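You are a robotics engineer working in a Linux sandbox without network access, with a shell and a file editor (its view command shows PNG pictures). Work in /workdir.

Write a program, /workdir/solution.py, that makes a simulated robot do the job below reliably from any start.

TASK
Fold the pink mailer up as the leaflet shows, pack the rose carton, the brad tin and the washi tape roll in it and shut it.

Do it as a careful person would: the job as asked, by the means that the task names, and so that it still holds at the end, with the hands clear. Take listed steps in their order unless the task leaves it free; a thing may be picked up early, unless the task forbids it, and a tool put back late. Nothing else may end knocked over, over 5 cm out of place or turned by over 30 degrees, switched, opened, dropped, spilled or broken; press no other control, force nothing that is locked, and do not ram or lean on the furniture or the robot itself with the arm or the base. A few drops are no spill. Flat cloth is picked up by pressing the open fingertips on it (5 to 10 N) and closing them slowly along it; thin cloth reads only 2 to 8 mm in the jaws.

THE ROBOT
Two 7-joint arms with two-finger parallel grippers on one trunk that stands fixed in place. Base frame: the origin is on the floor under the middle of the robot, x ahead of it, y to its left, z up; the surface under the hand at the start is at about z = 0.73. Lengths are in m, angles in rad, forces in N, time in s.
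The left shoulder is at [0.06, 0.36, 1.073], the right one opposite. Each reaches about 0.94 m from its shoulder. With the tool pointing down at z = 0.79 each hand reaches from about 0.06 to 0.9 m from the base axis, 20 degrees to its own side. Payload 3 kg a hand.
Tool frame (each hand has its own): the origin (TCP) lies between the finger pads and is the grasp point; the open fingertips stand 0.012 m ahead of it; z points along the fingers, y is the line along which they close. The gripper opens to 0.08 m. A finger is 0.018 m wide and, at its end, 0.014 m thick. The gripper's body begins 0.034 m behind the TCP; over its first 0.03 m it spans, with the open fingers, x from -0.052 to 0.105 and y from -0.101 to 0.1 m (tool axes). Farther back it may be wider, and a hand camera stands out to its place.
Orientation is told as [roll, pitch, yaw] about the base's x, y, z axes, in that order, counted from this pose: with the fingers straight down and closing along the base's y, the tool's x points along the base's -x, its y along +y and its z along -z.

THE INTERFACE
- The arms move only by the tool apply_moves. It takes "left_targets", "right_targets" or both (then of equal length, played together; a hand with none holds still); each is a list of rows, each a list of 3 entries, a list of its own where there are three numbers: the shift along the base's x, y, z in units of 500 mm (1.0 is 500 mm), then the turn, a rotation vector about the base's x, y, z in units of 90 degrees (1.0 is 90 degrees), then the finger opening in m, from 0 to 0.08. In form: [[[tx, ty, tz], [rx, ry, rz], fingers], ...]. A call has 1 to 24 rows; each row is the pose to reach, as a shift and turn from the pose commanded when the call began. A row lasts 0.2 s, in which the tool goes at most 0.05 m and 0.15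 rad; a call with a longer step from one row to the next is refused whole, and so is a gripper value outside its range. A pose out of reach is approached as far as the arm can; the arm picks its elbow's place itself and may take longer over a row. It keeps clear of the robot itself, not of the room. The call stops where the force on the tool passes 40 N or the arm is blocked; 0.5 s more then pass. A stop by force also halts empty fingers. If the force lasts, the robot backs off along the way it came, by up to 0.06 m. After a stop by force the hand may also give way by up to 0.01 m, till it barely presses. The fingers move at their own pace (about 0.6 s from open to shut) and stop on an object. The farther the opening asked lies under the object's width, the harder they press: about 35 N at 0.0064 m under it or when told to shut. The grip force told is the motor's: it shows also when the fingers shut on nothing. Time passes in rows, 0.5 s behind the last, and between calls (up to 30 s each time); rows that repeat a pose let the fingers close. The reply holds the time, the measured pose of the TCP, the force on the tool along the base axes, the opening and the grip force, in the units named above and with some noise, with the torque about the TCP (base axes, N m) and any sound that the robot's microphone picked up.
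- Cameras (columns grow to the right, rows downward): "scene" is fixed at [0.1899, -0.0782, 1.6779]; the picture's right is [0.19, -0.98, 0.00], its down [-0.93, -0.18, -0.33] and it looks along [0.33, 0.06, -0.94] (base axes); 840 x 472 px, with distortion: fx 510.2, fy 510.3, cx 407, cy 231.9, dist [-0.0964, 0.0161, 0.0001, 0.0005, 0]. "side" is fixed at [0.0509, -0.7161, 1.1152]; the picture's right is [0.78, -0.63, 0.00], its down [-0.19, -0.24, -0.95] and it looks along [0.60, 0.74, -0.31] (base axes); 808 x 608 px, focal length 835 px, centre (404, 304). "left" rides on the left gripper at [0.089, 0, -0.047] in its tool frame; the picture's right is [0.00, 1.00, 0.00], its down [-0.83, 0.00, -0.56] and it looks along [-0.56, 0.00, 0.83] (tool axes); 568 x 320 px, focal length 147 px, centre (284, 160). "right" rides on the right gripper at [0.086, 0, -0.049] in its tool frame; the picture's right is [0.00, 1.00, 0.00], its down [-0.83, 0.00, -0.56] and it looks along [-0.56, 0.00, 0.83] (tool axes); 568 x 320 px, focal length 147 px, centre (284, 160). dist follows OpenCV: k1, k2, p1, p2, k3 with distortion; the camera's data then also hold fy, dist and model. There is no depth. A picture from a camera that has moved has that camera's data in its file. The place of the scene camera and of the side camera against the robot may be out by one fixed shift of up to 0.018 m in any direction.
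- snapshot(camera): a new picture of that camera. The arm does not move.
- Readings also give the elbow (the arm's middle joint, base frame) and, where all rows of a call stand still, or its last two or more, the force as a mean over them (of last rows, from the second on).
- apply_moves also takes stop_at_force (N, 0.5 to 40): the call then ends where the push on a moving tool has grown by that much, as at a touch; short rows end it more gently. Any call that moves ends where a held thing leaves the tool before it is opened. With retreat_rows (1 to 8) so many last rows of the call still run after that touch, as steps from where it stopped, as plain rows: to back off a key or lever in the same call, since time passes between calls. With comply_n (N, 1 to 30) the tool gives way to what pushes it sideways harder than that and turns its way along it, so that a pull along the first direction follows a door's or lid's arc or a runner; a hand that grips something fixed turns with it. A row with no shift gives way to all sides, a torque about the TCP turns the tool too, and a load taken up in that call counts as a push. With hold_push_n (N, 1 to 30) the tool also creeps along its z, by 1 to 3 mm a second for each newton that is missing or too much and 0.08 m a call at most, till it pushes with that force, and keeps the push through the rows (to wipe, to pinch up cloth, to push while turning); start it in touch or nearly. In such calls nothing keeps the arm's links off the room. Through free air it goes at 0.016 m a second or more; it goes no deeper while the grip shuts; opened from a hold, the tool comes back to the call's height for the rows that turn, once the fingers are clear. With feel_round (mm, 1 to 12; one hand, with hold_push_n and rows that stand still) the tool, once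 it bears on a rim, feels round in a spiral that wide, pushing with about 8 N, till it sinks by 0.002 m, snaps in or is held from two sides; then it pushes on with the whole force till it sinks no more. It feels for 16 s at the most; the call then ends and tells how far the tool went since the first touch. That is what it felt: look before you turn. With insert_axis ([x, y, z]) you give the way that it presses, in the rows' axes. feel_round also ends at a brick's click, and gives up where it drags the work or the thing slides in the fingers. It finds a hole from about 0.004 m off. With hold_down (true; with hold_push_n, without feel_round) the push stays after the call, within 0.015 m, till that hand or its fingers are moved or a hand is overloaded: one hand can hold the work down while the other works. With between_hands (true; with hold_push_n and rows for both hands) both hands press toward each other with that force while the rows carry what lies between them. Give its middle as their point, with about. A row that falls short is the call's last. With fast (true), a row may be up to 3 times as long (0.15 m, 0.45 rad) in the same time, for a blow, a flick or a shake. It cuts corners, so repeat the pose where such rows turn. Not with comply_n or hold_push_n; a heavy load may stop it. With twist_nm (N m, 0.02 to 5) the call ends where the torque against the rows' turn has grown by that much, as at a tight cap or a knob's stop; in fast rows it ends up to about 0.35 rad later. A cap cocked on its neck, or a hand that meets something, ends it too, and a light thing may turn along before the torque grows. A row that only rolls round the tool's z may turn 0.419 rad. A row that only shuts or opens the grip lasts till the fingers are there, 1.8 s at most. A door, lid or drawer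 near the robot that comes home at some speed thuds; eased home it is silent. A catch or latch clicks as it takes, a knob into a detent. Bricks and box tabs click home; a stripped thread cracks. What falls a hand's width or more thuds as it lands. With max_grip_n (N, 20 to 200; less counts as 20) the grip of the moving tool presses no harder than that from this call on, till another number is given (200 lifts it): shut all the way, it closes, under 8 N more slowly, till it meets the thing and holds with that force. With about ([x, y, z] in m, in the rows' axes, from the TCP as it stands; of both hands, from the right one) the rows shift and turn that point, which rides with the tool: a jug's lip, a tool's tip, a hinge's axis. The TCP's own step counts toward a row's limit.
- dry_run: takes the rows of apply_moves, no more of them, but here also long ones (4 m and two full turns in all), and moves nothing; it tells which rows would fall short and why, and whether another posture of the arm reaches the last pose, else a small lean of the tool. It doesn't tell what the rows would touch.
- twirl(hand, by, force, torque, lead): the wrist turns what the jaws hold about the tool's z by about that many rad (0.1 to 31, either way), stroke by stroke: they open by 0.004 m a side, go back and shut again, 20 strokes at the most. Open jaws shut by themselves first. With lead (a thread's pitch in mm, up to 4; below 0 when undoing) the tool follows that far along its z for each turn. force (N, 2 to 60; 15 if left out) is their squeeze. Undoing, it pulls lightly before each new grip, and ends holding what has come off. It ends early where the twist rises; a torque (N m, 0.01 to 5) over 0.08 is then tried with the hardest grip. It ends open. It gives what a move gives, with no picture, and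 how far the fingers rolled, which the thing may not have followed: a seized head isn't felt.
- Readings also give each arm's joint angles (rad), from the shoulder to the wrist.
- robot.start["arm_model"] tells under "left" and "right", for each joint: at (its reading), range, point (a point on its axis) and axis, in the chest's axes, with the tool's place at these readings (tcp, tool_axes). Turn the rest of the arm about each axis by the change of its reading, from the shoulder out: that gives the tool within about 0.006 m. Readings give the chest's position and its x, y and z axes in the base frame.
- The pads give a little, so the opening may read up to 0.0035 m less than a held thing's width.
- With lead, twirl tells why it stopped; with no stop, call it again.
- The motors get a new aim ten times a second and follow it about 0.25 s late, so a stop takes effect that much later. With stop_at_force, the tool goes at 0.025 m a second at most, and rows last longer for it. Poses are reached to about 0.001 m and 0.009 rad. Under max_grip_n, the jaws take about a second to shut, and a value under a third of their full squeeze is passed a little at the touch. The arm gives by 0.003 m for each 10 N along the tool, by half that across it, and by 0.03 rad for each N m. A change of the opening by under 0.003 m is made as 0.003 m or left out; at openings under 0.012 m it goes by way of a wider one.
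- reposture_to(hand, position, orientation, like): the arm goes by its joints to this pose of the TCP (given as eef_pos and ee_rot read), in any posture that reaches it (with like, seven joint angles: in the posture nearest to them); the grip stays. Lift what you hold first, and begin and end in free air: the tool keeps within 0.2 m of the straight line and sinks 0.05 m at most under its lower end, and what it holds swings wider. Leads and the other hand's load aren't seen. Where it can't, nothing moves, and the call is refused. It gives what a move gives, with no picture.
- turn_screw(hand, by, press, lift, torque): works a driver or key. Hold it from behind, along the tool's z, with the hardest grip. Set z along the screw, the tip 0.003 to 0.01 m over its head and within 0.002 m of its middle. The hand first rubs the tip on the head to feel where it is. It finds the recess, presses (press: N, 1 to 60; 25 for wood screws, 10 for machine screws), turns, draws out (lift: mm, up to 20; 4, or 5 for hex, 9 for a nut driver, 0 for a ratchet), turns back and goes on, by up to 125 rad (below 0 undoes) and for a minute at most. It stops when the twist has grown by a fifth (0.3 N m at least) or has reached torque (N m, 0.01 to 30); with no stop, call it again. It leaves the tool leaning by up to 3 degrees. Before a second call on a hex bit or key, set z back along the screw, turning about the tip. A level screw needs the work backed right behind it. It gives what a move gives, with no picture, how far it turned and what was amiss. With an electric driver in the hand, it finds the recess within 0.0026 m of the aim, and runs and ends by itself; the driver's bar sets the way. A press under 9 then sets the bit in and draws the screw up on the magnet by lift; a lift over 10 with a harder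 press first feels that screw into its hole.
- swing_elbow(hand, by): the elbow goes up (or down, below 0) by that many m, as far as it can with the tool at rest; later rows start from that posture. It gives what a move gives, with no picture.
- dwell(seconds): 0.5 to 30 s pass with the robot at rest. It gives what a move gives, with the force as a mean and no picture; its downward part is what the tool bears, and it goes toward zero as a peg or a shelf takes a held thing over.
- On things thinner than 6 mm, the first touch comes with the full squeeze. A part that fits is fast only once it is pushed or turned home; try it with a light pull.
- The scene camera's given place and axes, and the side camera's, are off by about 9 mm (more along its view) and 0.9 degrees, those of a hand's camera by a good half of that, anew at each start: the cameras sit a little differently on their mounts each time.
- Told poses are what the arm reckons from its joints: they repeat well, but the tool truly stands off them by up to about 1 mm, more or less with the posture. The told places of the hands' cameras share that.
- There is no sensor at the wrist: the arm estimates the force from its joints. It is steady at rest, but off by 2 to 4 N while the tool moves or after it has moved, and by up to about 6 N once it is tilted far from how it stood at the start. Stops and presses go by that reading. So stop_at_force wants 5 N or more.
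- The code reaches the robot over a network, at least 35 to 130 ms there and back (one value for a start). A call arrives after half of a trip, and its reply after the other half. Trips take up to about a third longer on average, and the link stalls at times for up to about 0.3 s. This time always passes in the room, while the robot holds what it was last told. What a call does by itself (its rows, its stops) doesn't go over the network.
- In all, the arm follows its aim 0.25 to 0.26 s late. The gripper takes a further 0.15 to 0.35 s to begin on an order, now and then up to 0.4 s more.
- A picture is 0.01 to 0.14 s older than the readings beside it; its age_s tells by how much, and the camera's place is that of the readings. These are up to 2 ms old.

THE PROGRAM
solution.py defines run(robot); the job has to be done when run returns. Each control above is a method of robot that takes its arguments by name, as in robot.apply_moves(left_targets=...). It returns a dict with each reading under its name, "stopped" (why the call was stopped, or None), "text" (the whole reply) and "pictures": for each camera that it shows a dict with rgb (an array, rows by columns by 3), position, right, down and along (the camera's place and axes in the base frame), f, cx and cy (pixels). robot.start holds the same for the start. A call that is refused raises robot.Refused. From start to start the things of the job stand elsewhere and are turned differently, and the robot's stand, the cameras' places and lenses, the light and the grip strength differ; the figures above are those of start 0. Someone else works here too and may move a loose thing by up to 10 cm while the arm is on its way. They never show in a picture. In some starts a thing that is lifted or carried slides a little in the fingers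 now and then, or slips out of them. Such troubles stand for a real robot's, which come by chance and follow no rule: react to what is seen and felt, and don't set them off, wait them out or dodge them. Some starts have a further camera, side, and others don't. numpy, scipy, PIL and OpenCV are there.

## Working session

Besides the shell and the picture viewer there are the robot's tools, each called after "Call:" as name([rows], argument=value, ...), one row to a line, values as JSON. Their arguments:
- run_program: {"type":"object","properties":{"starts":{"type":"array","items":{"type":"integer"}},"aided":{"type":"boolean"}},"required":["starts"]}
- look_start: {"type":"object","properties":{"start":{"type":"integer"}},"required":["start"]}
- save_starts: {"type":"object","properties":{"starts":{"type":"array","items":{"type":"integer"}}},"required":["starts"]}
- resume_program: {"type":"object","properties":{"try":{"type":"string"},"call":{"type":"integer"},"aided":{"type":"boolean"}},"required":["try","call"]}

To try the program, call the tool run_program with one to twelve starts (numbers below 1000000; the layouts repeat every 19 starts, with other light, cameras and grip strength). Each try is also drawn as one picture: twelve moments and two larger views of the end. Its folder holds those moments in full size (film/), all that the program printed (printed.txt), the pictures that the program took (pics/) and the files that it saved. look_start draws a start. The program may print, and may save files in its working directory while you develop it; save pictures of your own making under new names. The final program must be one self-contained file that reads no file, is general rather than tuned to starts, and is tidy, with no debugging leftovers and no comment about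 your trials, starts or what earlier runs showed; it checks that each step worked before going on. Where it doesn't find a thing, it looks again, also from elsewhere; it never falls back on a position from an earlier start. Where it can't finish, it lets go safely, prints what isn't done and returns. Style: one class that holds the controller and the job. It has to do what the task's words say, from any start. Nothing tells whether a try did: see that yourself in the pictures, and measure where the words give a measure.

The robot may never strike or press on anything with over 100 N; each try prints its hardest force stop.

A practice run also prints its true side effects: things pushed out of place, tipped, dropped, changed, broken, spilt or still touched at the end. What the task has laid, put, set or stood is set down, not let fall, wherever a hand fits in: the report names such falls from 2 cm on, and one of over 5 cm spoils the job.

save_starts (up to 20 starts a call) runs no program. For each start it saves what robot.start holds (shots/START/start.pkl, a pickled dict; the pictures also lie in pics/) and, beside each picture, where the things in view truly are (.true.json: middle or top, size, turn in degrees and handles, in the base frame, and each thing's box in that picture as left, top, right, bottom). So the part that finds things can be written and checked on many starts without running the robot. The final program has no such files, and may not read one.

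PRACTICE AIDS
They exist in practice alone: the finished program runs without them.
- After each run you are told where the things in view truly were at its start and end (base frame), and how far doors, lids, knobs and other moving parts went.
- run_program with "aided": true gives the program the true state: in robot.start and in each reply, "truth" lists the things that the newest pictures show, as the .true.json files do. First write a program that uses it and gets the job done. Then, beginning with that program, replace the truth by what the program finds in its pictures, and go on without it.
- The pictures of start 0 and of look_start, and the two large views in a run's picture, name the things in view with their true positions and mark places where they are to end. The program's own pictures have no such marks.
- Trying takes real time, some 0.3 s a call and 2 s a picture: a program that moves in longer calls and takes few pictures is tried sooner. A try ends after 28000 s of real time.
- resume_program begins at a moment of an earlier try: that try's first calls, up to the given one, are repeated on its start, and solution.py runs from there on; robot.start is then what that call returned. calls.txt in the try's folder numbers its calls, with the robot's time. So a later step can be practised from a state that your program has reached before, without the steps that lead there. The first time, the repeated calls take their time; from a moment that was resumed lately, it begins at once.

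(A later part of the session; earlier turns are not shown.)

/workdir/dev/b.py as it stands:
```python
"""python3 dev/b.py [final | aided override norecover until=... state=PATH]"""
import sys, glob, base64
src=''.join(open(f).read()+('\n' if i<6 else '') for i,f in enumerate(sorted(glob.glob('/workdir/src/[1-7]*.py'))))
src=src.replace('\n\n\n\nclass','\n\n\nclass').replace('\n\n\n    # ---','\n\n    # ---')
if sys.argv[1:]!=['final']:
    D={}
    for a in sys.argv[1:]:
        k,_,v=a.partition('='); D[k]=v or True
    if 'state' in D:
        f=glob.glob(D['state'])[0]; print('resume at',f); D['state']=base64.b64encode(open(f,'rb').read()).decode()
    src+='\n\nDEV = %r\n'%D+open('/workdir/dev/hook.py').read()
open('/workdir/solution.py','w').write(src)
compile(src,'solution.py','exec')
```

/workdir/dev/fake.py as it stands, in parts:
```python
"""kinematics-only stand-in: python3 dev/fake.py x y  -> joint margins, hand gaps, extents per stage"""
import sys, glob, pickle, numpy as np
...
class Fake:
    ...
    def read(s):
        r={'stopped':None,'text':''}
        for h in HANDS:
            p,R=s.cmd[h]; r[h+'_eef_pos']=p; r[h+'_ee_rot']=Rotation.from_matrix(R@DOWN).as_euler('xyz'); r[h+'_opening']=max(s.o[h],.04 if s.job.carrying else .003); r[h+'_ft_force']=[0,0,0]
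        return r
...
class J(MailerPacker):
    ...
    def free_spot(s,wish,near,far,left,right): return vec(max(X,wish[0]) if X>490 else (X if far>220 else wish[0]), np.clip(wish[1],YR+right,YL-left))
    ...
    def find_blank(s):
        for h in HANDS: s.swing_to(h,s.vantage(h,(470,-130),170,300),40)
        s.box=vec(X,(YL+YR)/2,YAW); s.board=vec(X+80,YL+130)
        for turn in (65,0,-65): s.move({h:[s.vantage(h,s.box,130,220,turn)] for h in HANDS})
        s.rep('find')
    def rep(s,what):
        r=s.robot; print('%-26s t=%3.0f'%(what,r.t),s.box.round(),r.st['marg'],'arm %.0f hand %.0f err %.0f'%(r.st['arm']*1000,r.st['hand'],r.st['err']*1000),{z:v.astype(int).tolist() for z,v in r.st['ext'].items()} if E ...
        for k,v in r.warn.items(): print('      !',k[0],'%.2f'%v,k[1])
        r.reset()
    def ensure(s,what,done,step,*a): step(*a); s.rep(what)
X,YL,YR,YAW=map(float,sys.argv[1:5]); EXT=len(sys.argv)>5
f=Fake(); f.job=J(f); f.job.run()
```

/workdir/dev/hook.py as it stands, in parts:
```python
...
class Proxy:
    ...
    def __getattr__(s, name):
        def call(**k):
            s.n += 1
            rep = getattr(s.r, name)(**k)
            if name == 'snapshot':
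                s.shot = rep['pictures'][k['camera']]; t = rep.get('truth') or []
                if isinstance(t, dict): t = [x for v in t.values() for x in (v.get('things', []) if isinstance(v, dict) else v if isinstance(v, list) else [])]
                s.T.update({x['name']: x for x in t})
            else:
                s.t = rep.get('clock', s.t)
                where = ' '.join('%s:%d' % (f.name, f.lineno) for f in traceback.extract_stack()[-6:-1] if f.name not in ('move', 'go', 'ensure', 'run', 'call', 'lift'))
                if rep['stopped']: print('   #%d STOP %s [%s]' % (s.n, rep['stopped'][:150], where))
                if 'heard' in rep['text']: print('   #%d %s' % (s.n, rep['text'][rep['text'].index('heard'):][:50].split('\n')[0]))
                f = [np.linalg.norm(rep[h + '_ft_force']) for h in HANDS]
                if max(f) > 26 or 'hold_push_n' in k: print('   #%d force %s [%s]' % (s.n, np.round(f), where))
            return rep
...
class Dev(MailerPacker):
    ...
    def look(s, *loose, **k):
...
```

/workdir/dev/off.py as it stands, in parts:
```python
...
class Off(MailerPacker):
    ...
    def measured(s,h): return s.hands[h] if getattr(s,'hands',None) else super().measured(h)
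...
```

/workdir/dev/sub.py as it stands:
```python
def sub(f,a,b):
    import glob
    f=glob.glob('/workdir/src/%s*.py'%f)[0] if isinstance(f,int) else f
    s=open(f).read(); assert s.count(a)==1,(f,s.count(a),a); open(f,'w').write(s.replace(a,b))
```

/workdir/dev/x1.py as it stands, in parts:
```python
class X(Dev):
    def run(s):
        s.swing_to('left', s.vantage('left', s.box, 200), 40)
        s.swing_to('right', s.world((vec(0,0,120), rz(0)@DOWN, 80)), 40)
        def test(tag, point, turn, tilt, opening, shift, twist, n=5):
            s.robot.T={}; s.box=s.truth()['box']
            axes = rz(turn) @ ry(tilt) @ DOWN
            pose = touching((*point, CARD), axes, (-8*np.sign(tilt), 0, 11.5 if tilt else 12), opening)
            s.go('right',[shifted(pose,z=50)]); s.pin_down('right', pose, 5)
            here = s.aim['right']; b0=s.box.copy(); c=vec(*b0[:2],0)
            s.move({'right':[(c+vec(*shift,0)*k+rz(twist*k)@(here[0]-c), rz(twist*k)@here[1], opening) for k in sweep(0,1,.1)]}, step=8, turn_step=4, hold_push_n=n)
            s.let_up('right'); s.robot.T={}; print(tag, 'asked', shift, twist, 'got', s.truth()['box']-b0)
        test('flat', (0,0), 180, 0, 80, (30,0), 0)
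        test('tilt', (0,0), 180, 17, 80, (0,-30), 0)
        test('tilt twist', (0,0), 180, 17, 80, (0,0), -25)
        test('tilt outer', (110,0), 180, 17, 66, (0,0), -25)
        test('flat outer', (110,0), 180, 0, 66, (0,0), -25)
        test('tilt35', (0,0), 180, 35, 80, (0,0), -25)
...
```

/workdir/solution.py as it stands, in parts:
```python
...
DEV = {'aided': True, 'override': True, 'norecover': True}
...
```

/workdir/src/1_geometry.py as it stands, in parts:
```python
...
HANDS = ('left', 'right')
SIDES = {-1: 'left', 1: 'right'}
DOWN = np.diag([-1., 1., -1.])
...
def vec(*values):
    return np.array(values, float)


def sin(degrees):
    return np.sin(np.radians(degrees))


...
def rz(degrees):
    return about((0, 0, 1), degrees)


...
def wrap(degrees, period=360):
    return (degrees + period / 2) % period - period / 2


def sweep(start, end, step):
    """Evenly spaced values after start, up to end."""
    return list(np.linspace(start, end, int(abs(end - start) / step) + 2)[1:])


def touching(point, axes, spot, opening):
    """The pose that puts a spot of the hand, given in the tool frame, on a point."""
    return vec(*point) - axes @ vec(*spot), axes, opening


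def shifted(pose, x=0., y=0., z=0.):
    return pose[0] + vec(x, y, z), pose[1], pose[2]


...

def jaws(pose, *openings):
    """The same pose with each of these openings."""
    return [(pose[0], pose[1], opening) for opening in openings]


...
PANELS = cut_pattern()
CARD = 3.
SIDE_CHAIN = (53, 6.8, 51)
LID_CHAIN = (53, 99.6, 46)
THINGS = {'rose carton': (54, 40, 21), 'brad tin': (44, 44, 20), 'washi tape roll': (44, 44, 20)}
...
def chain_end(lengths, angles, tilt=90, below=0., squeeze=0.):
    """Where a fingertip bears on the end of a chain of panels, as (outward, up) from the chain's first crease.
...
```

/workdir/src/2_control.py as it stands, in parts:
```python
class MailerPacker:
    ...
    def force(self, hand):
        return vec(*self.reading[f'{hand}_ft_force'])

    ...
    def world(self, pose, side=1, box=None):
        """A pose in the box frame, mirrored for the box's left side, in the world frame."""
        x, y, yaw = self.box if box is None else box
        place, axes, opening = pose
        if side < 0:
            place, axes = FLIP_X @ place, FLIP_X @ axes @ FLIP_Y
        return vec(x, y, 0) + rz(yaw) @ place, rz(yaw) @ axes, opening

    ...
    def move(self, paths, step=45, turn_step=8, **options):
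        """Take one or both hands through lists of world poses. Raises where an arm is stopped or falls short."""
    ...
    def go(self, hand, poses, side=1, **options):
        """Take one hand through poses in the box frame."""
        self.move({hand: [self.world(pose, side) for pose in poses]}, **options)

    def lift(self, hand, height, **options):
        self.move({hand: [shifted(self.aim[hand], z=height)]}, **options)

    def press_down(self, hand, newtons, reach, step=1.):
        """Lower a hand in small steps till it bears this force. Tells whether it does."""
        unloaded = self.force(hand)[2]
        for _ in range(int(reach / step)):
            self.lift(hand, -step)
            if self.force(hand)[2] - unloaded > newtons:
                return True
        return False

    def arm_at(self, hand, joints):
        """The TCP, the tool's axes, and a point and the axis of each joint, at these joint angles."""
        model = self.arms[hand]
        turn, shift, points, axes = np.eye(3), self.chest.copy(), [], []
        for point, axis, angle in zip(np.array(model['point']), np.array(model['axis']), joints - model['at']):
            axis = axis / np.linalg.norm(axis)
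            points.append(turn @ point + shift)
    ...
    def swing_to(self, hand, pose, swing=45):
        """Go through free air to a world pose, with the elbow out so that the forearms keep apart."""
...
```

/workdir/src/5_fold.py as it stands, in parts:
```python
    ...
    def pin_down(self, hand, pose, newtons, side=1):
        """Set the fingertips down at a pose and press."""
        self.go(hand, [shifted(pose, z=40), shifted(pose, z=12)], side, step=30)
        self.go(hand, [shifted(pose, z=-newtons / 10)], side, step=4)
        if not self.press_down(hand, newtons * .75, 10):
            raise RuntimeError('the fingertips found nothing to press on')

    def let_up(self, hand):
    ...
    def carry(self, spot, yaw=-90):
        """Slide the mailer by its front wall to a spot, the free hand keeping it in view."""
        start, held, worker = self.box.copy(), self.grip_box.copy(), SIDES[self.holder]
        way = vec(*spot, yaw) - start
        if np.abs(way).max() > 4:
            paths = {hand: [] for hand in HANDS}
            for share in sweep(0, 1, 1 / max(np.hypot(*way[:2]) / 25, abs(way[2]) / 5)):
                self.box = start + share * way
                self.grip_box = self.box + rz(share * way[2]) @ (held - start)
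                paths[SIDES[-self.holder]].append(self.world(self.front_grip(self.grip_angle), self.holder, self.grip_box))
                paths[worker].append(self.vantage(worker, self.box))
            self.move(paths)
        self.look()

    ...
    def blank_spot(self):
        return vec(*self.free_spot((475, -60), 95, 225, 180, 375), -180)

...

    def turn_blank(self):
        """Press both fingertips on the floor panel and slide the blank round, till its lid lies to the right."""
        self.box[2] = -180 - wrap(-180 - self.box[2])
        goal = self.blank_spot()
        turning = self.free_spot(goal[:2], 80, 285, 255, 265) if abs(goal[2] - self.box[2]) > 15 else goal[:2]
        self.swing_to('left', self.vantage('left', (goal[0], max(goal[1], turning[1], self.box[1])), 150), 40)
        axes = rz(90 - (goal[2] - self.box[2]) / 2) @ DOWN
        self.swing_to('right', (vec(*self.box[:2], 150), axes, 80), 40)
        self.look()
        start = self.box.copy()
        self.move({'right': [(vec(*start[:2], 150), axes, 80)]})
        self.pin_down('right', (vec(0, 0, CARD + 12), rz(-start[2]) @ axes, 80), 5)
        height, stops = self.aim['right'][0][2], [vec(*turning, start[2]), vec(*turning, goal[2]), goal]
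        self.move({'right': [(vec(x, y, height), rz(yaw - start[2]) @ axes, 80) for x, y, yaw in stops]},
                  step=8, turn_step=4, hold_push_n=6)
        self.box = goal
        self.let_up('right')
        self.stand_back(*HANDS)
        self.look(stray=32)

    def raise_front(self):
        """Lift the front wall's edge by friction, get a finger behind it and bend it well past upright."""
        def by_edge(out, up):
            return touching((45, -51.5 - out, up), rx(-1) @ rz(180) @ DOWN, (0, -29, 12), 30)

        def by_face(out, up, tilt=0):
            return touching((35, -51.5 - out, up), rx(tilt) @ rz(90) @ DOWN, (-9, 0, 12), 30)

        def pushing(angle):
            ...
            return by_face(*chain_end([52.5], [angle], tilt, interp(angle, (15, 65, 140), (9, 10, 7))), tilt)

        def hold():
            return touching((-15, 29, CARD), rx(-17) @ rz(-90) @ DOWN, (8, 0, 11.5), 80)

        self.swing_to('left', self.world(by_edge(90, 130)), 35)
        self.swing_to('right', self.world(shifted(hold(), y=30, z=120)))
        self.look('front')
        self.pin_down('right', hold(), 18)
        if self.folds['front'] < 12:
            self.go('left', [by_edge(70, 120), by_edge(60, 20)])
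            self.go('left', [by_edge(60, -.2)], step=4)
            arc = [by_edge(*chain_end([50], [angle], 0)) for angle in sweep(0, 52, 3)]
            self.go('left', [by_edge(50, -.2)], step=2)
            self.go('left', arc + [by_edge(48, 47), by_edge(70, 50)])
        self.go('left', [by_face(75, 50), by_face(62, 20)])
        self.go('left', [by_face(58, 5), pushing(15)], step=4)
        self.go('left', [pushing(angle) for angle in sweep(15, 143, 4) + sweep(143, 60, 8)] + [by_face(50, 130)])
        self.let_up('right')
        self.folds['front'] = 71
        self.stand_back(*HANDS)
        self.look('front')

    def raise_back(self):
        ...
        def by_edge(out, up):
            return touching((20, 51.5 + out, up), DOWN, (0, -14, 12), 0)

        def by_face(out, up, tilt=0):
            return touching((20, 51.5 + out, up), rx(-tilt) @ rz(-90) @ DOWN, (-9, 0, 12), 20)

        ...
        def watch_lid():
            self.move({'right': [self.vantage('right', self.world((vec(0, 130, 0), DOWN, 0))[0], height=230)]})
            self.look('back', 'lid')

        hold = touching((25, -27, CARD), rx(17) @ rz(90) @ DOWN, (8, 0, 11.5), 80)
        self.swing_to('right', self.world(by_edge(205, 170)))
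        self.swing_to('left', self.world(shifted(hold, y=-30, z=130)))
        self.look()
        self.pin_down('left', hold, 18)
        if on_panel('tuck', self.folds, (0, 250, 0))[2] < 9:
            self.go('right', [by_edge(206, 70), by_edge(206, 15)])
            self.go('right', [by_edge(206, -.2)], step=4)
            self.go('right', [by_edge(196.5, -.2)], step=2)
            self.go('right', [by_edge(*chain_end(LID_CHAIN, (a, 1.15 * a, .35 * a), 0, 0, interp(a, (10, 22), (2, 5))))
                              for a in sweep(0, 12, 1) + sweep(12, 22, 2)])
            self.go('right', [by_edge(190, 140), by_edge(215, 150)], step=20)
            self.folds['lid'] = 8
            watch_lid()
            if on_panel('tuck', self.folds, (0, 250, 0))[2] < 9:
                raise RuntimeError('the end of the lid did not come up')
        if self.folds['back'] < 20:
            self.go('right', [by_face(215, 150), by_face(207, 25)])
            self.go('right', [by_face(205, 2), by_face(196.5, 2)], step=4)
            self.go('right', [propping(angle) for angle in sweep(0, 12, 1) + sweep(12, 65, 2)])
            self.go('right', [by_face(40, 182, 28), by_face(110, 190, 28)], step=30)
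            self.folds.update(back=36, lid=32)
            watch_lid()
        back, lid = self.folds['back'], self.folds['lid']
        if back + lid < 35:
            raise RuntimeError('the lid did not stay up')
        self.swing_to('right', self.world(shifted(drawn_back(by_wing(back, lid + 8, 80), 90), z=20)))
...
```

Call:
resume_program(try="051_start5", call=17, aided=true)

```text
start 5: the program crashed; ended at 33 s after 6 calls; force stops 0; side effects: none; picture: runs/052_start5/film.png
truly, at the start (base frame, m): pink mailer middle [0.463, -0.127, 0.731], turned -36.0 degrees; rose carton middle [0.619, 0.23, 0.746], turned -84.0 degrees; pink mailer inside top [0.465, -0.124, 0.733], turned -36.0 degrees; brad tin middle [0.529, 0.231, 0.746], turned -90.0 degrees; washi tape roll middle [0.439, 0.231, 0.746], turned -90.0 degrees; small project board middle [0.529, 0.231, 0.733], turned -90.0 degrees; pink mailer right wall top middle [0.576, -0.209, 0.731], turned to -0.0 degrees (shut 90.0, open 0.0); pink mailer right outer wall middle [0.552, -0.192, 0.731], turned to -0.0 degrees (shut 90.0, open 0.0); pink mailer right inner wall middle [0.599, -0.227, 0.731], turned to -0.0 degrees (shut 90.0, open 0.0); pink mailer right back ear middle [0.591, -0.125, 0.731], turned to 0.0 degrees (shut 90.0, open 0.0); pink mailer right front ear middle [0.5, -0.249, 0.731], turned to -0.0 degrees (shut 90.0, open 0.0); pink mailer front wall middle [0.417, -0.19, 0.731], turned to 0.0 degrees (shut 90.0, open 0.0); pink mailer back wall middle [0.509, -0.064, 0.731], turned to -0.0 degrees (shut 90.0, open 0.0); pink mailer tuck flap middle [0.597, 0.056, 0.731], turned to -0.0 degrees (shut 90.0, open 0.0); pink mailer right lid wing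 middle [0.628, -0.055, 0.731], turned to 0.0 degrees (shut 90.0, open 0.0); pink mailer lid middle [0.554, -0.002, 0.731], turned to -0.0 degrees (shut 90.0, open 0.0)
truly, at the end (base frame, m): pink mailer middle [0.463, -0.127, 0.731], turned -36.0 degrees; rose carton middle [0.619, 0.23, 0.746], turned -84.0 degrees; pink mailer inside top [0.465, -0.124, 0.733], turned -36.0 degrees; brad tin middle [0.529, 0.231, 0.746], turned -90.0 degrees; washi tape roll middle [0.439, 0.231, 0.746], turned -90.0 degrees; pink mailer front wall middle [0.417, -0.19, 0.731], turned to 0.0 degrees (shut 90.0, open 0.0); pink mailer back wall middle [0.509, -0.064, 0.731], turned to -0.0 degrees (shut 90.0, open 0.0); pink mailer left outer wall middle [0.374, -0.062, 0.731], turned to -0.0 degrees (shut 90.0, open 0.0); pink mailer right outer wall middle [0.552, -0.192, 0.731], turned to -0.0 degrees (shut 90.0, open 0.0); pink mailer left front ear middle [0.335, -0.128, 0.731], turned to -0.0 degrees (shut 90.0, open 0.0); pink mailer left back ear middle [0.426, -0.005, 0.731], turned to 0.0 degrees (shut 90.0, open 0.0); pink mailer right front ear middle [0.5, -0.249, 0.731], turned to -0.0 degrees (shut 90.0, open 0.0); pink mailer right back ear middle [0.591, -0.125, 0.731], turned to 0.0 degrees (shut 90.0, open 0.0); pink mailer left wall top middle [0.35, -0.044, 0.731], turned to -0.0 degrees (shut 90.0, open 0.0); pink mailer right wall top middle [0.576, -0.209, 0.731], turned to -0.0 degrees (shut 90.0, open 0.0); pink mailer lid middle [0.554, -0.002, 0.731], turned to -0.0 degrees (shut 90.0, open 0.0)
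truly, parts that move: pink mailer right wall top turns from 90 (shut) to 0 (open) degrees: -0 at the start, -0 to -0 on the way, -0 at the end; pink mailer right outer wall turns from 90 (shut) to 0 (open) degrees: -0 at the start, -0 to -0 on the way, -0 at the end; pink mailer right inner wall turns from 90 (shut) to 0 (open) degrees: -0 at the start, -0 to -0 on the way, -0 at the end; pink mailer right back ear turns from 90 (shut) to 0 (open) degrees: 0 at the start, 0 to 0 on the way, 0 at the end; pink mailer right front ear turns from 90 (shut) to 0 (open) degrees: -0 at the start, -0 to -0 on the way, -0 at the end; pink mailer front wall turns from 90 (shut) to 0 (open) degrees: 0 at the start, 0 to 0 on the way, 0 at the end; pink mailer back wall turns from 90 (shut) to 0 (open) degrees: -0 at the start, -0 to -0 on the way, -0 at the end; pink mailer tuck flap turns from 90 (shut) to 0 (open) degrees: -0 at the start, -0 to -0 on the way, -0 at the end
Traceback (most recent call last):
  File "solution.py", line 1380, in run
    def run(robot): X(robot).run()
                    ~~~~~~~~~~~~^^
  File "solution.py", line 1374, in run
    test('flat', (0,0), 180, 0, 80, (30,0), 0)
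    ~~~~^^^^^^^^^^^^^^^^^^^^^^^^^^^^^^^^^^^^^^
  File "solution.py", line 1370, in test
    s.go('right',[shifted(pose,z=50)]); s.pin_down('right', pose, 5)
    ~~~~^^^^^^^^^^^^^^^^^^^^^^^^^^^^^^
  File "solution.py", line 234, in go
    self.move({hand: [self.world(pose, side) for pose in poses]}, **options)
    ~~~~~~~~~^^^^^^^^^^^^^^^^^^^^^^^^^^^^^^^^^^^^^^^^^^^^^^^^^^^^^^^^^^^^^^^
  File "solution.py", line 219, in move
    raise RuntimeError('an arm fell short of its aim')
RuntimeError: an arm fell short of its aim
```

```bash
cd /workdir; sed -i 's/rz(0)@DOWN/rz(180)@DOWN/' dev/x1.py; python3 dev/b.py aided override norecover state='runs/051*/state_0017*'; cat dev/x1.py >> solution.py
```

```text
resume at runs/051_start5/state_0017_turn_the_blank.pkl
```

Call:
resume_program(try="051_start5", call=17, aided=true)

```text
start 5: the program ran to its end; ended at 84 s after 59 calls; force stops 0; side effects: none; picture: runs/053_start5/film.png
truly, at the start (base frame, m): pink mailer middle [0.463, -0.127, 0.731], turned -36.0 degrees; rose carton middle [0.619, 0.23, 0.746], turned -84.0 degrees; pink mailer inside top [0.465, -0.124, 0.733], turned -36.0 degrees; brad tin middle [0.529, 0.231, 0.746], turned -90.0 degrees; washi tape roll middle [0.439, 0.231, 0.746], turned -90.0 degrees; small project board middle [0.529, 0.231, 0.733], turned -90.0 degrees; pink mailer right wall top middle [0.576, -0.209, 0.731], turned to -0.0 degrees (shut 90.0, open 0.0); pink mailer right outer wall middle [0.552, -0.192, 0.731], turned to -0.0 degrees (shut 90.0, open 0.0); pink mailer right inner wall middle [0.599, -0.227, 0.731], turned to -0.0 degrees (shut 90.0, open 0.0); pink mailer right back ear middle [0.591, -0.125, 0.731], turned to 0.0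 degrees (shut 90.0, open 0.0); pink mailer right front ear middle [0.5, -0.249, 0.731], turned to -0.0 degrees (shut 90.0, open 0.0); pink mailer front wall middle [0.417, -0.19, 0.731], turned to 0.0 degrees (shut 90.0, open 0.0); pink mailer back wall middle [0.509, -0.064, 0.731], turned to -0.0 degrees (shut 90.0, open 0.0); pink mailer tuck flap middle [0.597, 0.056, 0.731], turned to -0.0 degrees (shut 90.0, open 0.0); pink mailer right lid wing middle [0.628, -0.055, 0.731], turned to 0.0 degrees (shut 90.0, open 0.0); pink mailer lid middle [0.554, -0.002, 0.731], turned to -0.0 degrees (shut 90.0, open 0.0)
truly, at the end (base frame, m): pink mailer middle [0.461, -0.145, 0.732], turned -62.0 degrees; rose carton middle [0.619, 0.23, 0.746], turned -84.0 degrees; pink mailer inside top [0.464, -0.143, 0.733], turned -62.0 degrees; brad tin middle [0.529, 0.231, 0.746], turned -90.0 degrees; washi tape roll middle [0.439, 0.231, 0.746], turned -90.0 degrees; pink mailer front wall middle [0.392, -0.182, 0.732], turned to 0.0 degrees (shut 90.0, open 0.0); pink mailer back wall middle [0.53, -0.108, 0.731], turned to -0.0 degrees (shut 90.0, open 0.0); pink mailer right outer wall middle [0.513, -0.242, 0.732], turned to 0.0 degrees (shut 90.0, open 0.0); pink mailer left outer wall middle [0.409, -0.048, 0.732], turned to 0.0 degrees (shut 90.0, open 0.0); pink mailer right front ear middle [0.442, -0.271, 0.732], turned to 0.0 degrees (shut 90.0, open 0.0); pink mailer left front ear middle [0.345, -0.091, 0.732], turned to 0.0 degrees (shut 90.0, open 0.0); pink mailer right back ear middle [0.577, -0.199, 0.732], turned to 0.0 degrees (shut 90.0, open 0.0); pink mailer left back ear middle [0.48, -0.019, 0.732], turned to 0.0 degrees (shut 90.0, open 0.0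); pink mailer right wall top middle [0.527, -0.268, 0.732], turned to 0.1 degrees (shut 90.0, open 0.0); pink mailer left wall top middle [0.394, -0.022, 0.732], turned to -0.0 degrees (shut 90.0, open 0.0); pink mailer lid middle [0.597, -0.072, 0.732], turned to 0.0 degrees (shut 90.0, open 0.0)
truly, parts that move: pink mailer right wall top turns from 90 (shut) to 0 (open) degrees: -0 at the start, -0 to 0.1 on the way, 0.1 at the end; pink mailer right outer wall turns from 90 (shut) to 0 (open) degrees: -0 at the start, -0 to -0 on the way, 0 at the end; pink mailer right inner wall turns from 90 (shut) to 0 (open) degrees: -0 at the start, -0 to -0 on the way, 0 at the end; pink mailer right back ear turns from 90 (shut) to 0 (open) degrees: 0 at the start, 0 to 0 on the way, 0 at the end; pink mailer right front ear turns from 90 (shut) to 0 (open) degrees: -0 at the start, -0 to -0 on the way, 0 at the end; pink mailer front wall turns from 90 (shut) to 0 (open) degrees: 0 at the start, 0 to 0 on the way, 0 at the end; pink mailer back wall turns from 90 (shut) to 0 (open) degrees: -0 at the start, -0 to -0 on the way, -0 at the end; pink mailer tuck flap turns from 90 (shut) to 0 (open) degrees: -0 at the start, -0 to -0 on the way, -0 at the end
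   #28 force [1. 5.] [<module>:75 test:1372]
flat asked (30, 0) 0 got [21.  0.  0.]
   #37 force [2. 4.] [<module>:75 test:1372]
tilt asked (0, -30) 0 got [  0. -13.   1.]
   #46 force [1. 5.] [<module>:75 test:1372]
tilt twist asked (0, 0) -25 got [ 1.  0. -2.]
   #56 force [1. 7.] [<module>:75 test:1372]
tilt outer asked (0, 0) -25 got [-14.  -6. -11.]
   #65 force [1. 5.] [<module>:75 test:1372]
flat outer asked (0, 0) -25 got [-10.  -2. -12.]
   #74 force [1. 4.] [<module>:75 test:1372]
tilt35 asked (0, 0) -25 got [ 0.  3. -2.]
```

```bash
cd /workdir; python3 - <<'E'
exec(open('/workdir/dev/sub.py').read())
s=open('src/5_fold.py').read()
a=s.index('    def turn_blank(self):'); b=s.index('    def raise_front(self):')
s=s[:a]+'''    def turn_blank(self):
        """Set a fingertip of each hand in a corner of the blank and slide it round, till its lid lies to the right."""
        def in_corner(side, gap, height, share=0):
            pose = touching((134 + gap, ends[side] * (63 + gap), height), rz(180) @ DOWN, (0, 0, 12), 0)
            return self.world(pose, side, self.box + share * (goal - self.box))

        def drive(*stops, **options):
            self.move({hand: [in_corner(side, *stop) for stop in stops] for side, hand in hands.items()}, **options)

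        goal = self.blank_spot()
        way = goal - self.box
        halfway = goal[2] - way[2] / 2
        hands = {side: SIDES[side if sin(halfway) < 0 else -side] for side in SIDES}
        ends = {side: -np.sign((way @ rz(halfway))[1] + side * 134 * np.radians(way[2])) for side in SIDES}
        for side, hand in hands.items():
            self.swing_to(hand, in_corner(side, 30, 150), 40)
        self.look()
        drive((6, 40), (6, 14))
        drive((6, TIP_HEIGHT), (1.5, TIP_HEIGHT), step=4)
        drive(*[(1.5, TIP_HEIGHT, share) for share in sweep(0, 1, .04)], step=12, turn_step=5)
        drive((5, 5, 1), (12, 120, 1), step=30)
        self.box = goal
        self.look(stray=32)

'''+s[b:]
s=s.replace("return vec(*self.free_spot((475, -60), 95, 225, 180, 375), -180)","return vec(*self.free_spot((475, -60), 95, 230, 180, 375), self.box[2] + wrap(-180 - self.box[2]))")
open('src/5_fold.py','w').write(s)
sub(1,"CARD = 3.\n","CARD = 3.\nTIP_HEIGHT = .6\n")
sub(5,"        way = vec(*spot, yaw) - start\n","        way = vec(*(spot - start[:2]), wrap(yaw - start[2]))\n")
sub('dev/hook.py',"                if max(f) > 26 or","                if DEV.get('heights') and min(rep[h + '_eef_pos'][2] for h in HANDS) < .747: print('   #%d z' % s.n, [round(rep[h + '_eef_pos'][2] * 1000 - 742, 1) for h in HANDS], [np.round(rep[h + '_ft_force']).tolist() for h in HANDS])\n                if max(f) > 26 or")
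s=open('dev/fake.py').read()
s=s.replace("s.box=vec(X,(YL+YR)/2,YAW)","s.box=vec(X0,Y0,YAW)").replace("X,YL,YR,YAW=map(float,sys.argv[1:5]); EXT=len(sys.argv)>5","X,YL,YR,X0,Y0,YAW=map(float,sys.argv[1:7]); EXT='e' in sys.argv; N=[int(a[1:]) for a in sys.argv[7:] if a[0]=='n']")
s=s.replace("step(*a); s.rep(what)","\n        step(*a); s.rep(what); s.k=getattr(s,'k',0)+1\n        if N and s.k>=N[0]: raise SystemExit")
open('dev/fake.py','w').write(s)
E
for a in "475 170 -420 463 -127 -36" "435 220 -420 334 -61 -78" "515 -20 -620 571 -229 133" "475 170 -420 475 -59 -173" "475 170 -420 475 -99 -187" "475 0 -600 420 -230 -39" "475 0 -600 420 -230 10"  "475 0 -600 420 -230 -5"; do python3 dev/fake.py $a e n1 | grep -v "^find"; done; python3 dev/b.py aided override norecover heights
```

```text
      ! j4 right 0.11   | 
   big swing left [ 0.44 -0.1  -0.04  0.26 -0.28 -0.21  2.79]
turn the blank             t= 39 [ 475.  -45. -180.] (0.21, 'right', 4) arm 96 hand 74 err 0 {28: [173, 173, 218, 122], 65: [255, 262, 304, 220], 8: [169, 169, 214, 120]}
      ! j4 right -0.18   | 
      ! j4 left 0.11   | 
turn the blank             t= 39 [ 435.  -45. -180.] (0.14, 'left', 4) arm 146 hand 96 err 0 {28: [118, 249, 174, 161], 65: [204, 352, 265, 255], 8: [112, 249, 171, 158]}
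      ! j4 left 0.14 turn_blank:802  | self.swing_to(hand, in_corner(side, 30, 150), 40)
turn the blank             t= 34 [ 515. -200.  180.] (0.44, 'left', 7) arm 105 hand 99 err 0 {28: [204, 92, 170, 170], 65: [306, 194, 243, 243], 8: [203, 91, 165, 165]}
   big swing right [-0.32  0.2   0.4   0.6  -0.59 -0.19  3.29]
turn the blank             t= 34 [ 475.  -45. -180.] (0.16, 'right', 4) arm 133 hand 77 err 0 {28: [148, 148, 106, 106], 65: [251, 251, 191, 191], 8: [148, 148, 100, 100]}
   big swing left [ 0.77 -0.09 -0.24 -0.   -0.18 -0.2   3.25]
turn the blank             t= 34 [ 475.  -45. -180.] (0.31, 'left', 7) arm 47 hand 48 err 0 {28: [159, 148, 9, 106], 65: [260, 251, 92, 191], 8: [158, 148, 3, 100]}
      ! j4 right -0.01   | 
   big swing left [ 1.96  1.19 -1.32  0.1  -1.43 -0.08  3.42]
turn the blank             t= 39 [ 475. -180. -180.] (0.03, 'right', 4) arm 97 hand 99 err 0 {28: [172, 203, 197, 140], 65: [250, 306, 286, 236], 8: [168, 203, 193, 137]}
      ! j4 right 0.03 turn_blank:807 > drive:794  | self.move({hand: [in_corner(side, *stop) for stop in stops] for side, hand in ha
      ! j4 right -0.01   | 
   big swing right [ 0.2   0.01  0.34  0.59 -0.28 -0.35  3.49]
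   big swing left [ 2.54  2.11  0.16 -1.58 -3.16  0.68  0.25]
turn the blank             t= 39 [ 475. -180.  180.] (-1.36, 'left', 2) arm 6 hand 46 err 43 {28: [162, 203, 201, 135], 65: [263, 306, 290, 232], 8: [161, 203, 196, 133]}
      ! arm 29.88 turn_blank:802  | self.swing_to(hand, in_corner(side, 30, 150), 40)
      ! j4 right -0.02 turn_blank:802  | self.swing_to(hand, in_corner(side, 30, 150), 40)
      ! j2 left 0.03 turn_blank:802  | self.swing_to(hand, in_corner(side, 30, 150), 40)
      ! j3 left -0.08 turn_blank:802  | self.swing_to(hand, in_corner(side, 30, 150), 40)
      ! j3 left -0.20 turn_blank:804 > drive:794  | self.move({hand: [in_corner(side, *stop) for stop in stops] for side, hand in ha
      ! j4 right -0.01 turn_blank:804 > drive:794  | self.move({hand: [in_corner(side, *stop) for stop in stops] for side, hand in ha
      ! arm 10.47 turn_blank:804 > drive:794  | self.move({hand: [in_corner(side, *stop) for stop in stops] for side, hand in ha
      ! j5 left -0.27 turn_blank:804 > drive:794  | self.move({hand: [in_corner(side, *stop) for stop in stops] for side, hand in ha
      ! j5 left -0.27 turn_blank:805 > drive:794  | self.move({hand: [in_corner(side, *stop) for stop in stops] for side, hand in ha
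      ! arm 6.30 turn_blank:805 > drive:794  | self.move({hand: [in_corner(side, *stop) for stop in stops] for side, hand in ha
      ! j2 left -1.36 turn_blank:806 > drive:794  | self.move({hand: [in_corner(side, *stop) for stop in stops] for side, hand in ha
      ! arm 17.42 turn_blank:806 > drive:794  | self.move({hand: [in_corner(side, *stop) for stop in stops] for side, hand in ha
      ! j2 left -1.31 turn_blank:807 > drive:794  | self.move({hand: [in_corner(side, *stop) for stop in stops] for side, hand in ha
      ! j4 right -0.01   | 
   big swing left [ 2.34  1.33 -1.53 -0.37 -1.35  0.04  3.9 ]
turn the blank             t= 39 [ 475. -180. -180.] (0.02, 'right', 4) arm 47 hand 99 err 0 {28: [160, 203, 201, 135], 65: [258, 306, 290, 230], 8: [157, 203, 197, 132]}
      ! j4 right 0.02 turn_blank:807 > drive:794  | self.move({hand: [in_corner(side, *stop) for stop in stops] for side, hand in ha
```

```bash
cd /workdir; python3 - <<'E'
exec(open('/workdir/dev/sub.py').read())
sub(5,"self.box[2] + wrap(-180 - self.box[2]))","self.box[2] + wrap(-150 - self.box[2]) - 30)")
E
python3 dev/b.py aided override norecover heights
```

```text
(no output)
```

Call:
run_program(starts=[5], aided=true)

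```text
start 5: the program ran to its end; ended at 119 s after 86 calls; force stops 1, the hardest at 40 N; side effects: swap box is still touched; picture: runs/054_start5/film.png
truly, at the start (base frame, m): pink mailer middle [0.463, -0.127, 0.731], turned -36.0 degrees; rose carton middle [0.619, 0.23, 0.746], turned -84.0 degrees; pink mailer inside top [0.465, -0.124, 0.733], turned -36.0 degrees; brad tin middle [0.529, 0.231, 0.746], turned -90.0 degrees; washi tape roll middle [0.439, 0.231, 0.746], turned -90.0 degrees; small project board middle [0.529, 0.231, 0.733], turned -90.0 degrees; pink mailer right wall top middle [0.576, -0.209, 0.731], turned to -0.0 degrees (shut 90.0, open 0.0); pink mailer right outer wall middle [0.552, -0.192, 0.731], turned to -0.0 degrees (shut 90.0, open 0.0); pink mailer right inner wall middle [0.599, -0.227, 0.731], turned to -0.0 degrees (shut 90.0, open 0.0); pink mailer right back ear middle [0.591, -0.125, 0.731], turned to 0.0 degrees (shut 90.0, open 0.0); pink mailer right front ear middle [0.5, -0.249, 0.731], turned to -0.0 degrees (shut 90.0, open 0.0); pink mailer front wall middle [0.417, -0.19, 0.731], turned to 0.0 degrees (shut 90.0, open 0.0); pink mailer back wall middle [0.509, -0.064, 0.731], turned to -0.0 degrees (shut 90.0, open 0.0); pink mailer tuck flap middle [0.597, 0.056, 0.731], turned to -0.0 degrees (shut 90.0, open 0.0); pink mailer right lid wing middle [0.628, -0.055, 0.731], turned to 0.0 degrees (shut 90.0, open 0.0); pink mailer lid middle [0.554, -0.002, 0.731], turned to -0.0 degrees (shut 90.0, open 0.0)
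truly, at the end (base frame, m): pink mailer middle [0.475, -0.06, 0.731], turned 180.0 degrees; rose carton middle [0.619, 0.23, 0.746], turned -84.0 degrees; pink mailer inside top [0.475, -0.064, 0.733], turned 180.0 degrees; brad tin middle [0.529, 0.231, 0.746], turned -90.0 degrees; washi tape roll middle [0.439, 0.231, 0.746], turned -90.0 degrees; pink mailer front wall middle [0.475, 0.001, 0.756], turned to 67.7 degrees (shut 90.0, open 0.0); pink mailer tuck flap middle [0.473, -0.287, 0.732], turned to -0.0 degrees (shut 90.0, open 0.0); pink mailer right front ear middle [0.373, 0.002, 0.755], turned to -1.0 degrees (shut 90.0, open 0.0); pink mailer right outer wall middle [0.365, -0.059, 0.732], turned to 0.0 degrees (shut 90.0, open 0.0); pink mailer back wall middle [0.474, -0.138, 0.731], turned to -0.0 degrees (shut 90.0, open 0.0); pink mailer right wall top middle [0.335, -0.059, 0.732], turned to 0.0 degrees (shut 90.0, open 0.0); pink mailer lid middle [0.474, -0.214, 0.732], turned to 0.1 degrees (shut 90.0, open 0.0); pink mailer right back ear middle [0.372, -0.136, 0.732], turned to 0.1 degrees (shut 90.0, open 0.0); pink mailer left front ear middle [0.578, 0.001, 0.755], turned to -1.0 degrees (shut 90.0, open 0.0); pink mailer right lid wing middle [0.383, -0.215, 0.732], turned to 0.1 degrees (shut 90.0, open 0.0); pink mailer left outer wall middle [0.585, -0.061, 0.732], turned to 0.0 degrees (shut 90.0, open 0.0)
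truly, parts that move: pink mailer right wall top turns from 90 (shut) to 0 (open) degrees: -0 at the start, -0 to -0 on the way, 0 at the end; pink mailer right outer wall turns from 90 (shut) to 0 (open) degrees: -0 at the start, -0 to 0.1 on the way, 0 at the end; pink mailer right inner wall turns from 90 (shut) to 0 (open) degrees: -0 at the start, -0 to -0 on the way, 0 at the end; pink mailer right back ear turns from 90 (shut) to 0 (open) degrees: 0 at the start, 0 to 0.5 on the way, 0.1 at the end; pink mailer right front ear turns from 90 (shut) to 0 (open) degrees: -0 at the start, -1 to -0 on the way, -1 at the end; pink mailer front wall turns from 90 (shut) to 0 (open) degrees: 0 at the start, 0 to 105.1 on the way, 67.7 at the end; pink mailer back wall turns from 90 (shut) to 0 (open) degrees: -0 at the start, -0 to 0.2 on the way, -0 at the end; pink mailer tuck flap turns from 90 (shut) to 0 (open) degrees: -0 at the start, -0 to -0 on the way, -0 at the end
found [ 462.1 -126.1  -36.4] q=0.91 1s [ 463. -127.  -36.] {'left': [1.4, -0.9, -4.3, -0.5, -0.0, 0.3], 'right': [-3.8, -1.3, 4.0, -0.0, 0.1, 0.0], 'scene': [-0.5, 1.4, 19.6, 1.1, 0.8, -0.2]} [526.2 220.9]
== #17 t=18 turn the blank
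  #24 t=28 turn_blank 0.1s q=0.90  [ 463. -127.  -36.]  moved [ 0.9 -0.9  0.4] err [-0.7  0.4 -0.1] |  | 
   #26 z [0.2, 0.8] [[-4.0, -1.0, 0.0], [5.0, 1.0, 0.0]]
   #27 z [0.2, 1.3] [[-3.0, 2.0, -0.0], [3.0, -3.0, 0.0]]
   #28 z [0.3, 0.3] [[-1.0, 2.0, -0.0], [0.0, -2.0, 1.0]]
   #29 z [1.2, 0.4] [[3.0, 2.0, -1.0], [-2.0, -1.0, 0.0]]
  #33 t=46 turn_blank 0.1s q=0.86  [ 475.  -60. -180.]  moved [ 0.  0. -0.] err [-1.2  0.2 -0.2] |  | 
== #33 t=46 raise the front wall
  #40 t=58 raise_front 0.2s q=0.74  [ 475.  -60. -180.]  moved [ 1.2 -0.2  0.2] err [-1.4  1.  -0.6] | fro 0 | 
   #50 z [0.6, 5.1] [[-0.0, 0.0, 4.0], [-3.0, -2.0, 24.0]]
   #51 z [0.7, 5.1] [[-1.0, 7.0, 5.0], [-3.0, -2.0, 24.0]]
   #54 z [3.8, 5.1] [[0.0, 0.0, 0.0], [-2.0, -2.0, 24.0]]
  #65 t=99 raise_front 0.2s q=0.89  [ 475.  -60. -180.]  moved [ 1.4 -1.   0.6] err [-1.   0.2 -0.6] | fro 68 | 
== #65 t=99 raise the back wall
  #72 t=107 raise_back 0.1s q=0.86  [ 475.  -60. -180.]  moved [ 1.  -0.2  0.6] err [-1.7 -1.  -0.4] |  | 
   #80 z [4.9, 170.3] [[-3.0, 5.0, 19.0], [1.0, -1.0, 0.0]]
   #81 z [4.9, 170.3] [[-4.0, 5.0, 21.0], [1.0, -1.0, 0.0]]
   #82 z [4.9, 14.8] [[-4.0, 5.0, 21.0], [1.0, 1.0, 0.0]]
   #83 STOP stopped in row 4 (right hand): the force on the tool passed its limit at 40 N (the readings are from after the stop); the commanded pose is now the me [raise_back:872]
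   #83 z [5.4, 0.7] [[-0.0, -1.0, 1.0], [1.0, 1.0, -1.0]]
raise the back wall: stopped in row 4 (right hand): the force on the tool passed its limit at 40 N (the readings are from after the stop); the commanded pose is now the measured one
   peek trouble #86 [1.7 1.  0.4] 0 fro 68 [-0. -1.  1.] [ 1.  1. -1.]
dev end
```

```bash
cd /workdir
python3 - <<'E'
exec(open('/workdir/dev/sub.py').read())
sub(1,"TIP_HEIGHT = .6\n","")
sub(1,'''def jaws(pose''','''def settling(pose, depth):
    """Poses that come down to a surface ever more slowly, and end so far under it."""
    return [shifted(pose, z=height) for height in [40, 22, 12, 7, 4] + sweep(4, -depth, .8)]


def jaws(pose''')
sub(5,'''        self.go(hand, [shifted(pose, z=40), shifted(pose, z=12)], side, step=30)
        self.go(hand, [shifted(pose, z=-newtons / 10)], side, step=4)
        if not self.press_down(hand, newtons * .75, 10):
            raise RuntimeError('the fingertips found nothing to press on')
''','''        unloaded = self.force(hand)[2]
        self.go(hand, settling(pose, newtons / 10), side, step=30)
        if not self.press_down(hand, newtons - (self.force(hand)[2] - unloaded), 10):
            raise RuntimeError('the fingertips found nothing to press on')

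    def feel_table(self, poses):
        """Touch down at world poses beside the blank. Tells for each hand how much higher than reckoned it lands."""
        self.move({hand: settling(pose, 1.2) for hand, pose in poses.items()}, step=30)
        heights = {hand: self.measured(hand)[0][2] - pose[0][2] for hand, pose in poses.items()}
        if max(heights.values()) > 2.4:
            raise RuntimeError('a fingertip came down on something')
        return {hand: max(height, .2) for hand, height in heights.items()}
''')
sub(2,'''        unloaded = self.force(hand)[2]
        for _ in range(int(reach / step)):
            self.lift(hand, -step)
            if self.force(hand)[2] - unloaded > newtons:
                return True
        return False
''','''        wanted = self.force(hand)[2] + newtons
        for _ in range(int(reach / step)):
            if self.force(hand)[2] < wanted:
                self.lift(hand, -step)
        return self.force(hand)[2] >= wanted
''')
sub(2,"till it bears this force.","till it bears so much more force.")
sub(5,'''            pose = touching((134 + gap, ends[side] * (63 + gap), height), rz(180) @ DOWN, (0, 0, 12), 0)
            return self.world(pose, side, self.box + share * (goal - self.box))
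''','''            point = 134 + gap, ends[side] * (63 + gap), table[hands[side]] + height
            return self.world(touching(point, rz(180) @ DOWN, (0, 0, 12), 0), side, self.box + share * (goal - self.box))
''')
sub(5,'''        for side, hand in hands.items():
            self.swing_to(hand, in_corner(side, 30, 150), 40)
        self.look()
        drive((6, 40), (6, 14))
        drive((6, TIP_HEIGHT), (1.5, TIP_HEIGHT), step=4)
        drive(*[(1.5, TIP_HEIGHT, share) for share in sweep(0, 1, .04)], step=12, turn_step=5)
''','''        table = dict.fromkeys(HANDS, 0)
        for side, hand in hands.items():
            self.swing_to(hand, in_corner(side, 30, 150), 40)
        self.look()
        table = self.feel_table({hand: in_corner(side, 6, 0) for side, hand in hands.items()})
        drive((6, 1.2), (4, 1.2), *[(1.5, 1.2, share) for share in [0] + sweep(0, 1, .05)], step=12, turn_step=5)
''')
sub(5,'''            self.go('left', [by_edge(70, 120), by_edge(60, 20)])
            self.go('left', [by_edge(60, -.2)], step=4)
            arc = [by_edge(*chain_end([50], [angle], 0)) for angle in sweep(0, 52, 3)]
            self.go('left', [by_edge(50, -.2)], step=2)
''','''            self.go('left', [by_edge(70, 120)])
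            low = self.feel_table({'left': self.world(by_edge(59, 0))})['left'] + .3
            self.go('left', [by_edge(59, low), by_edge(50, low)], step=2)
            arc = [by_edge(*chain_end([50], [angle], 0)) for angle in sweep(0, 52, 3)]
''')
sub(5,'''            self.go('right', [by_edge(206, 70), by_edge(206, 15)])
            self.go('right', [by_edge(206, -.2)], step=4)
            self.go('right', [by_edge(196.5, -.2)], step=2)
''','''            low = self.feel_table({'right': self.world(by_edge(205, 0))})['right'] + .3
            self.go('right', [by_edge(205, low), by_edge(196.5, low)], step=2)
''')
sub(5,"self.go('right', [by_face(205, 2), by_face(196.5, 2)], step=4)","self.go('right', [by_face(205, 6), by_face(204, 2.5), by_face(196.5, 2.5)], step=4)")
sub(5,"self.pin_down('right', hold(), 18)","self.pin_down('right', hold(), 19)")
sub(5,"self.pin_down('left', hold, 18)","self.pin_down('left', hold, 19)")
E
python3 dev/b.py aided override norecover heights state='runs/054*/state_0065*'
```

```text
resume at runs/054_start5/state_0065_raise_the_back_wall.pkl
```

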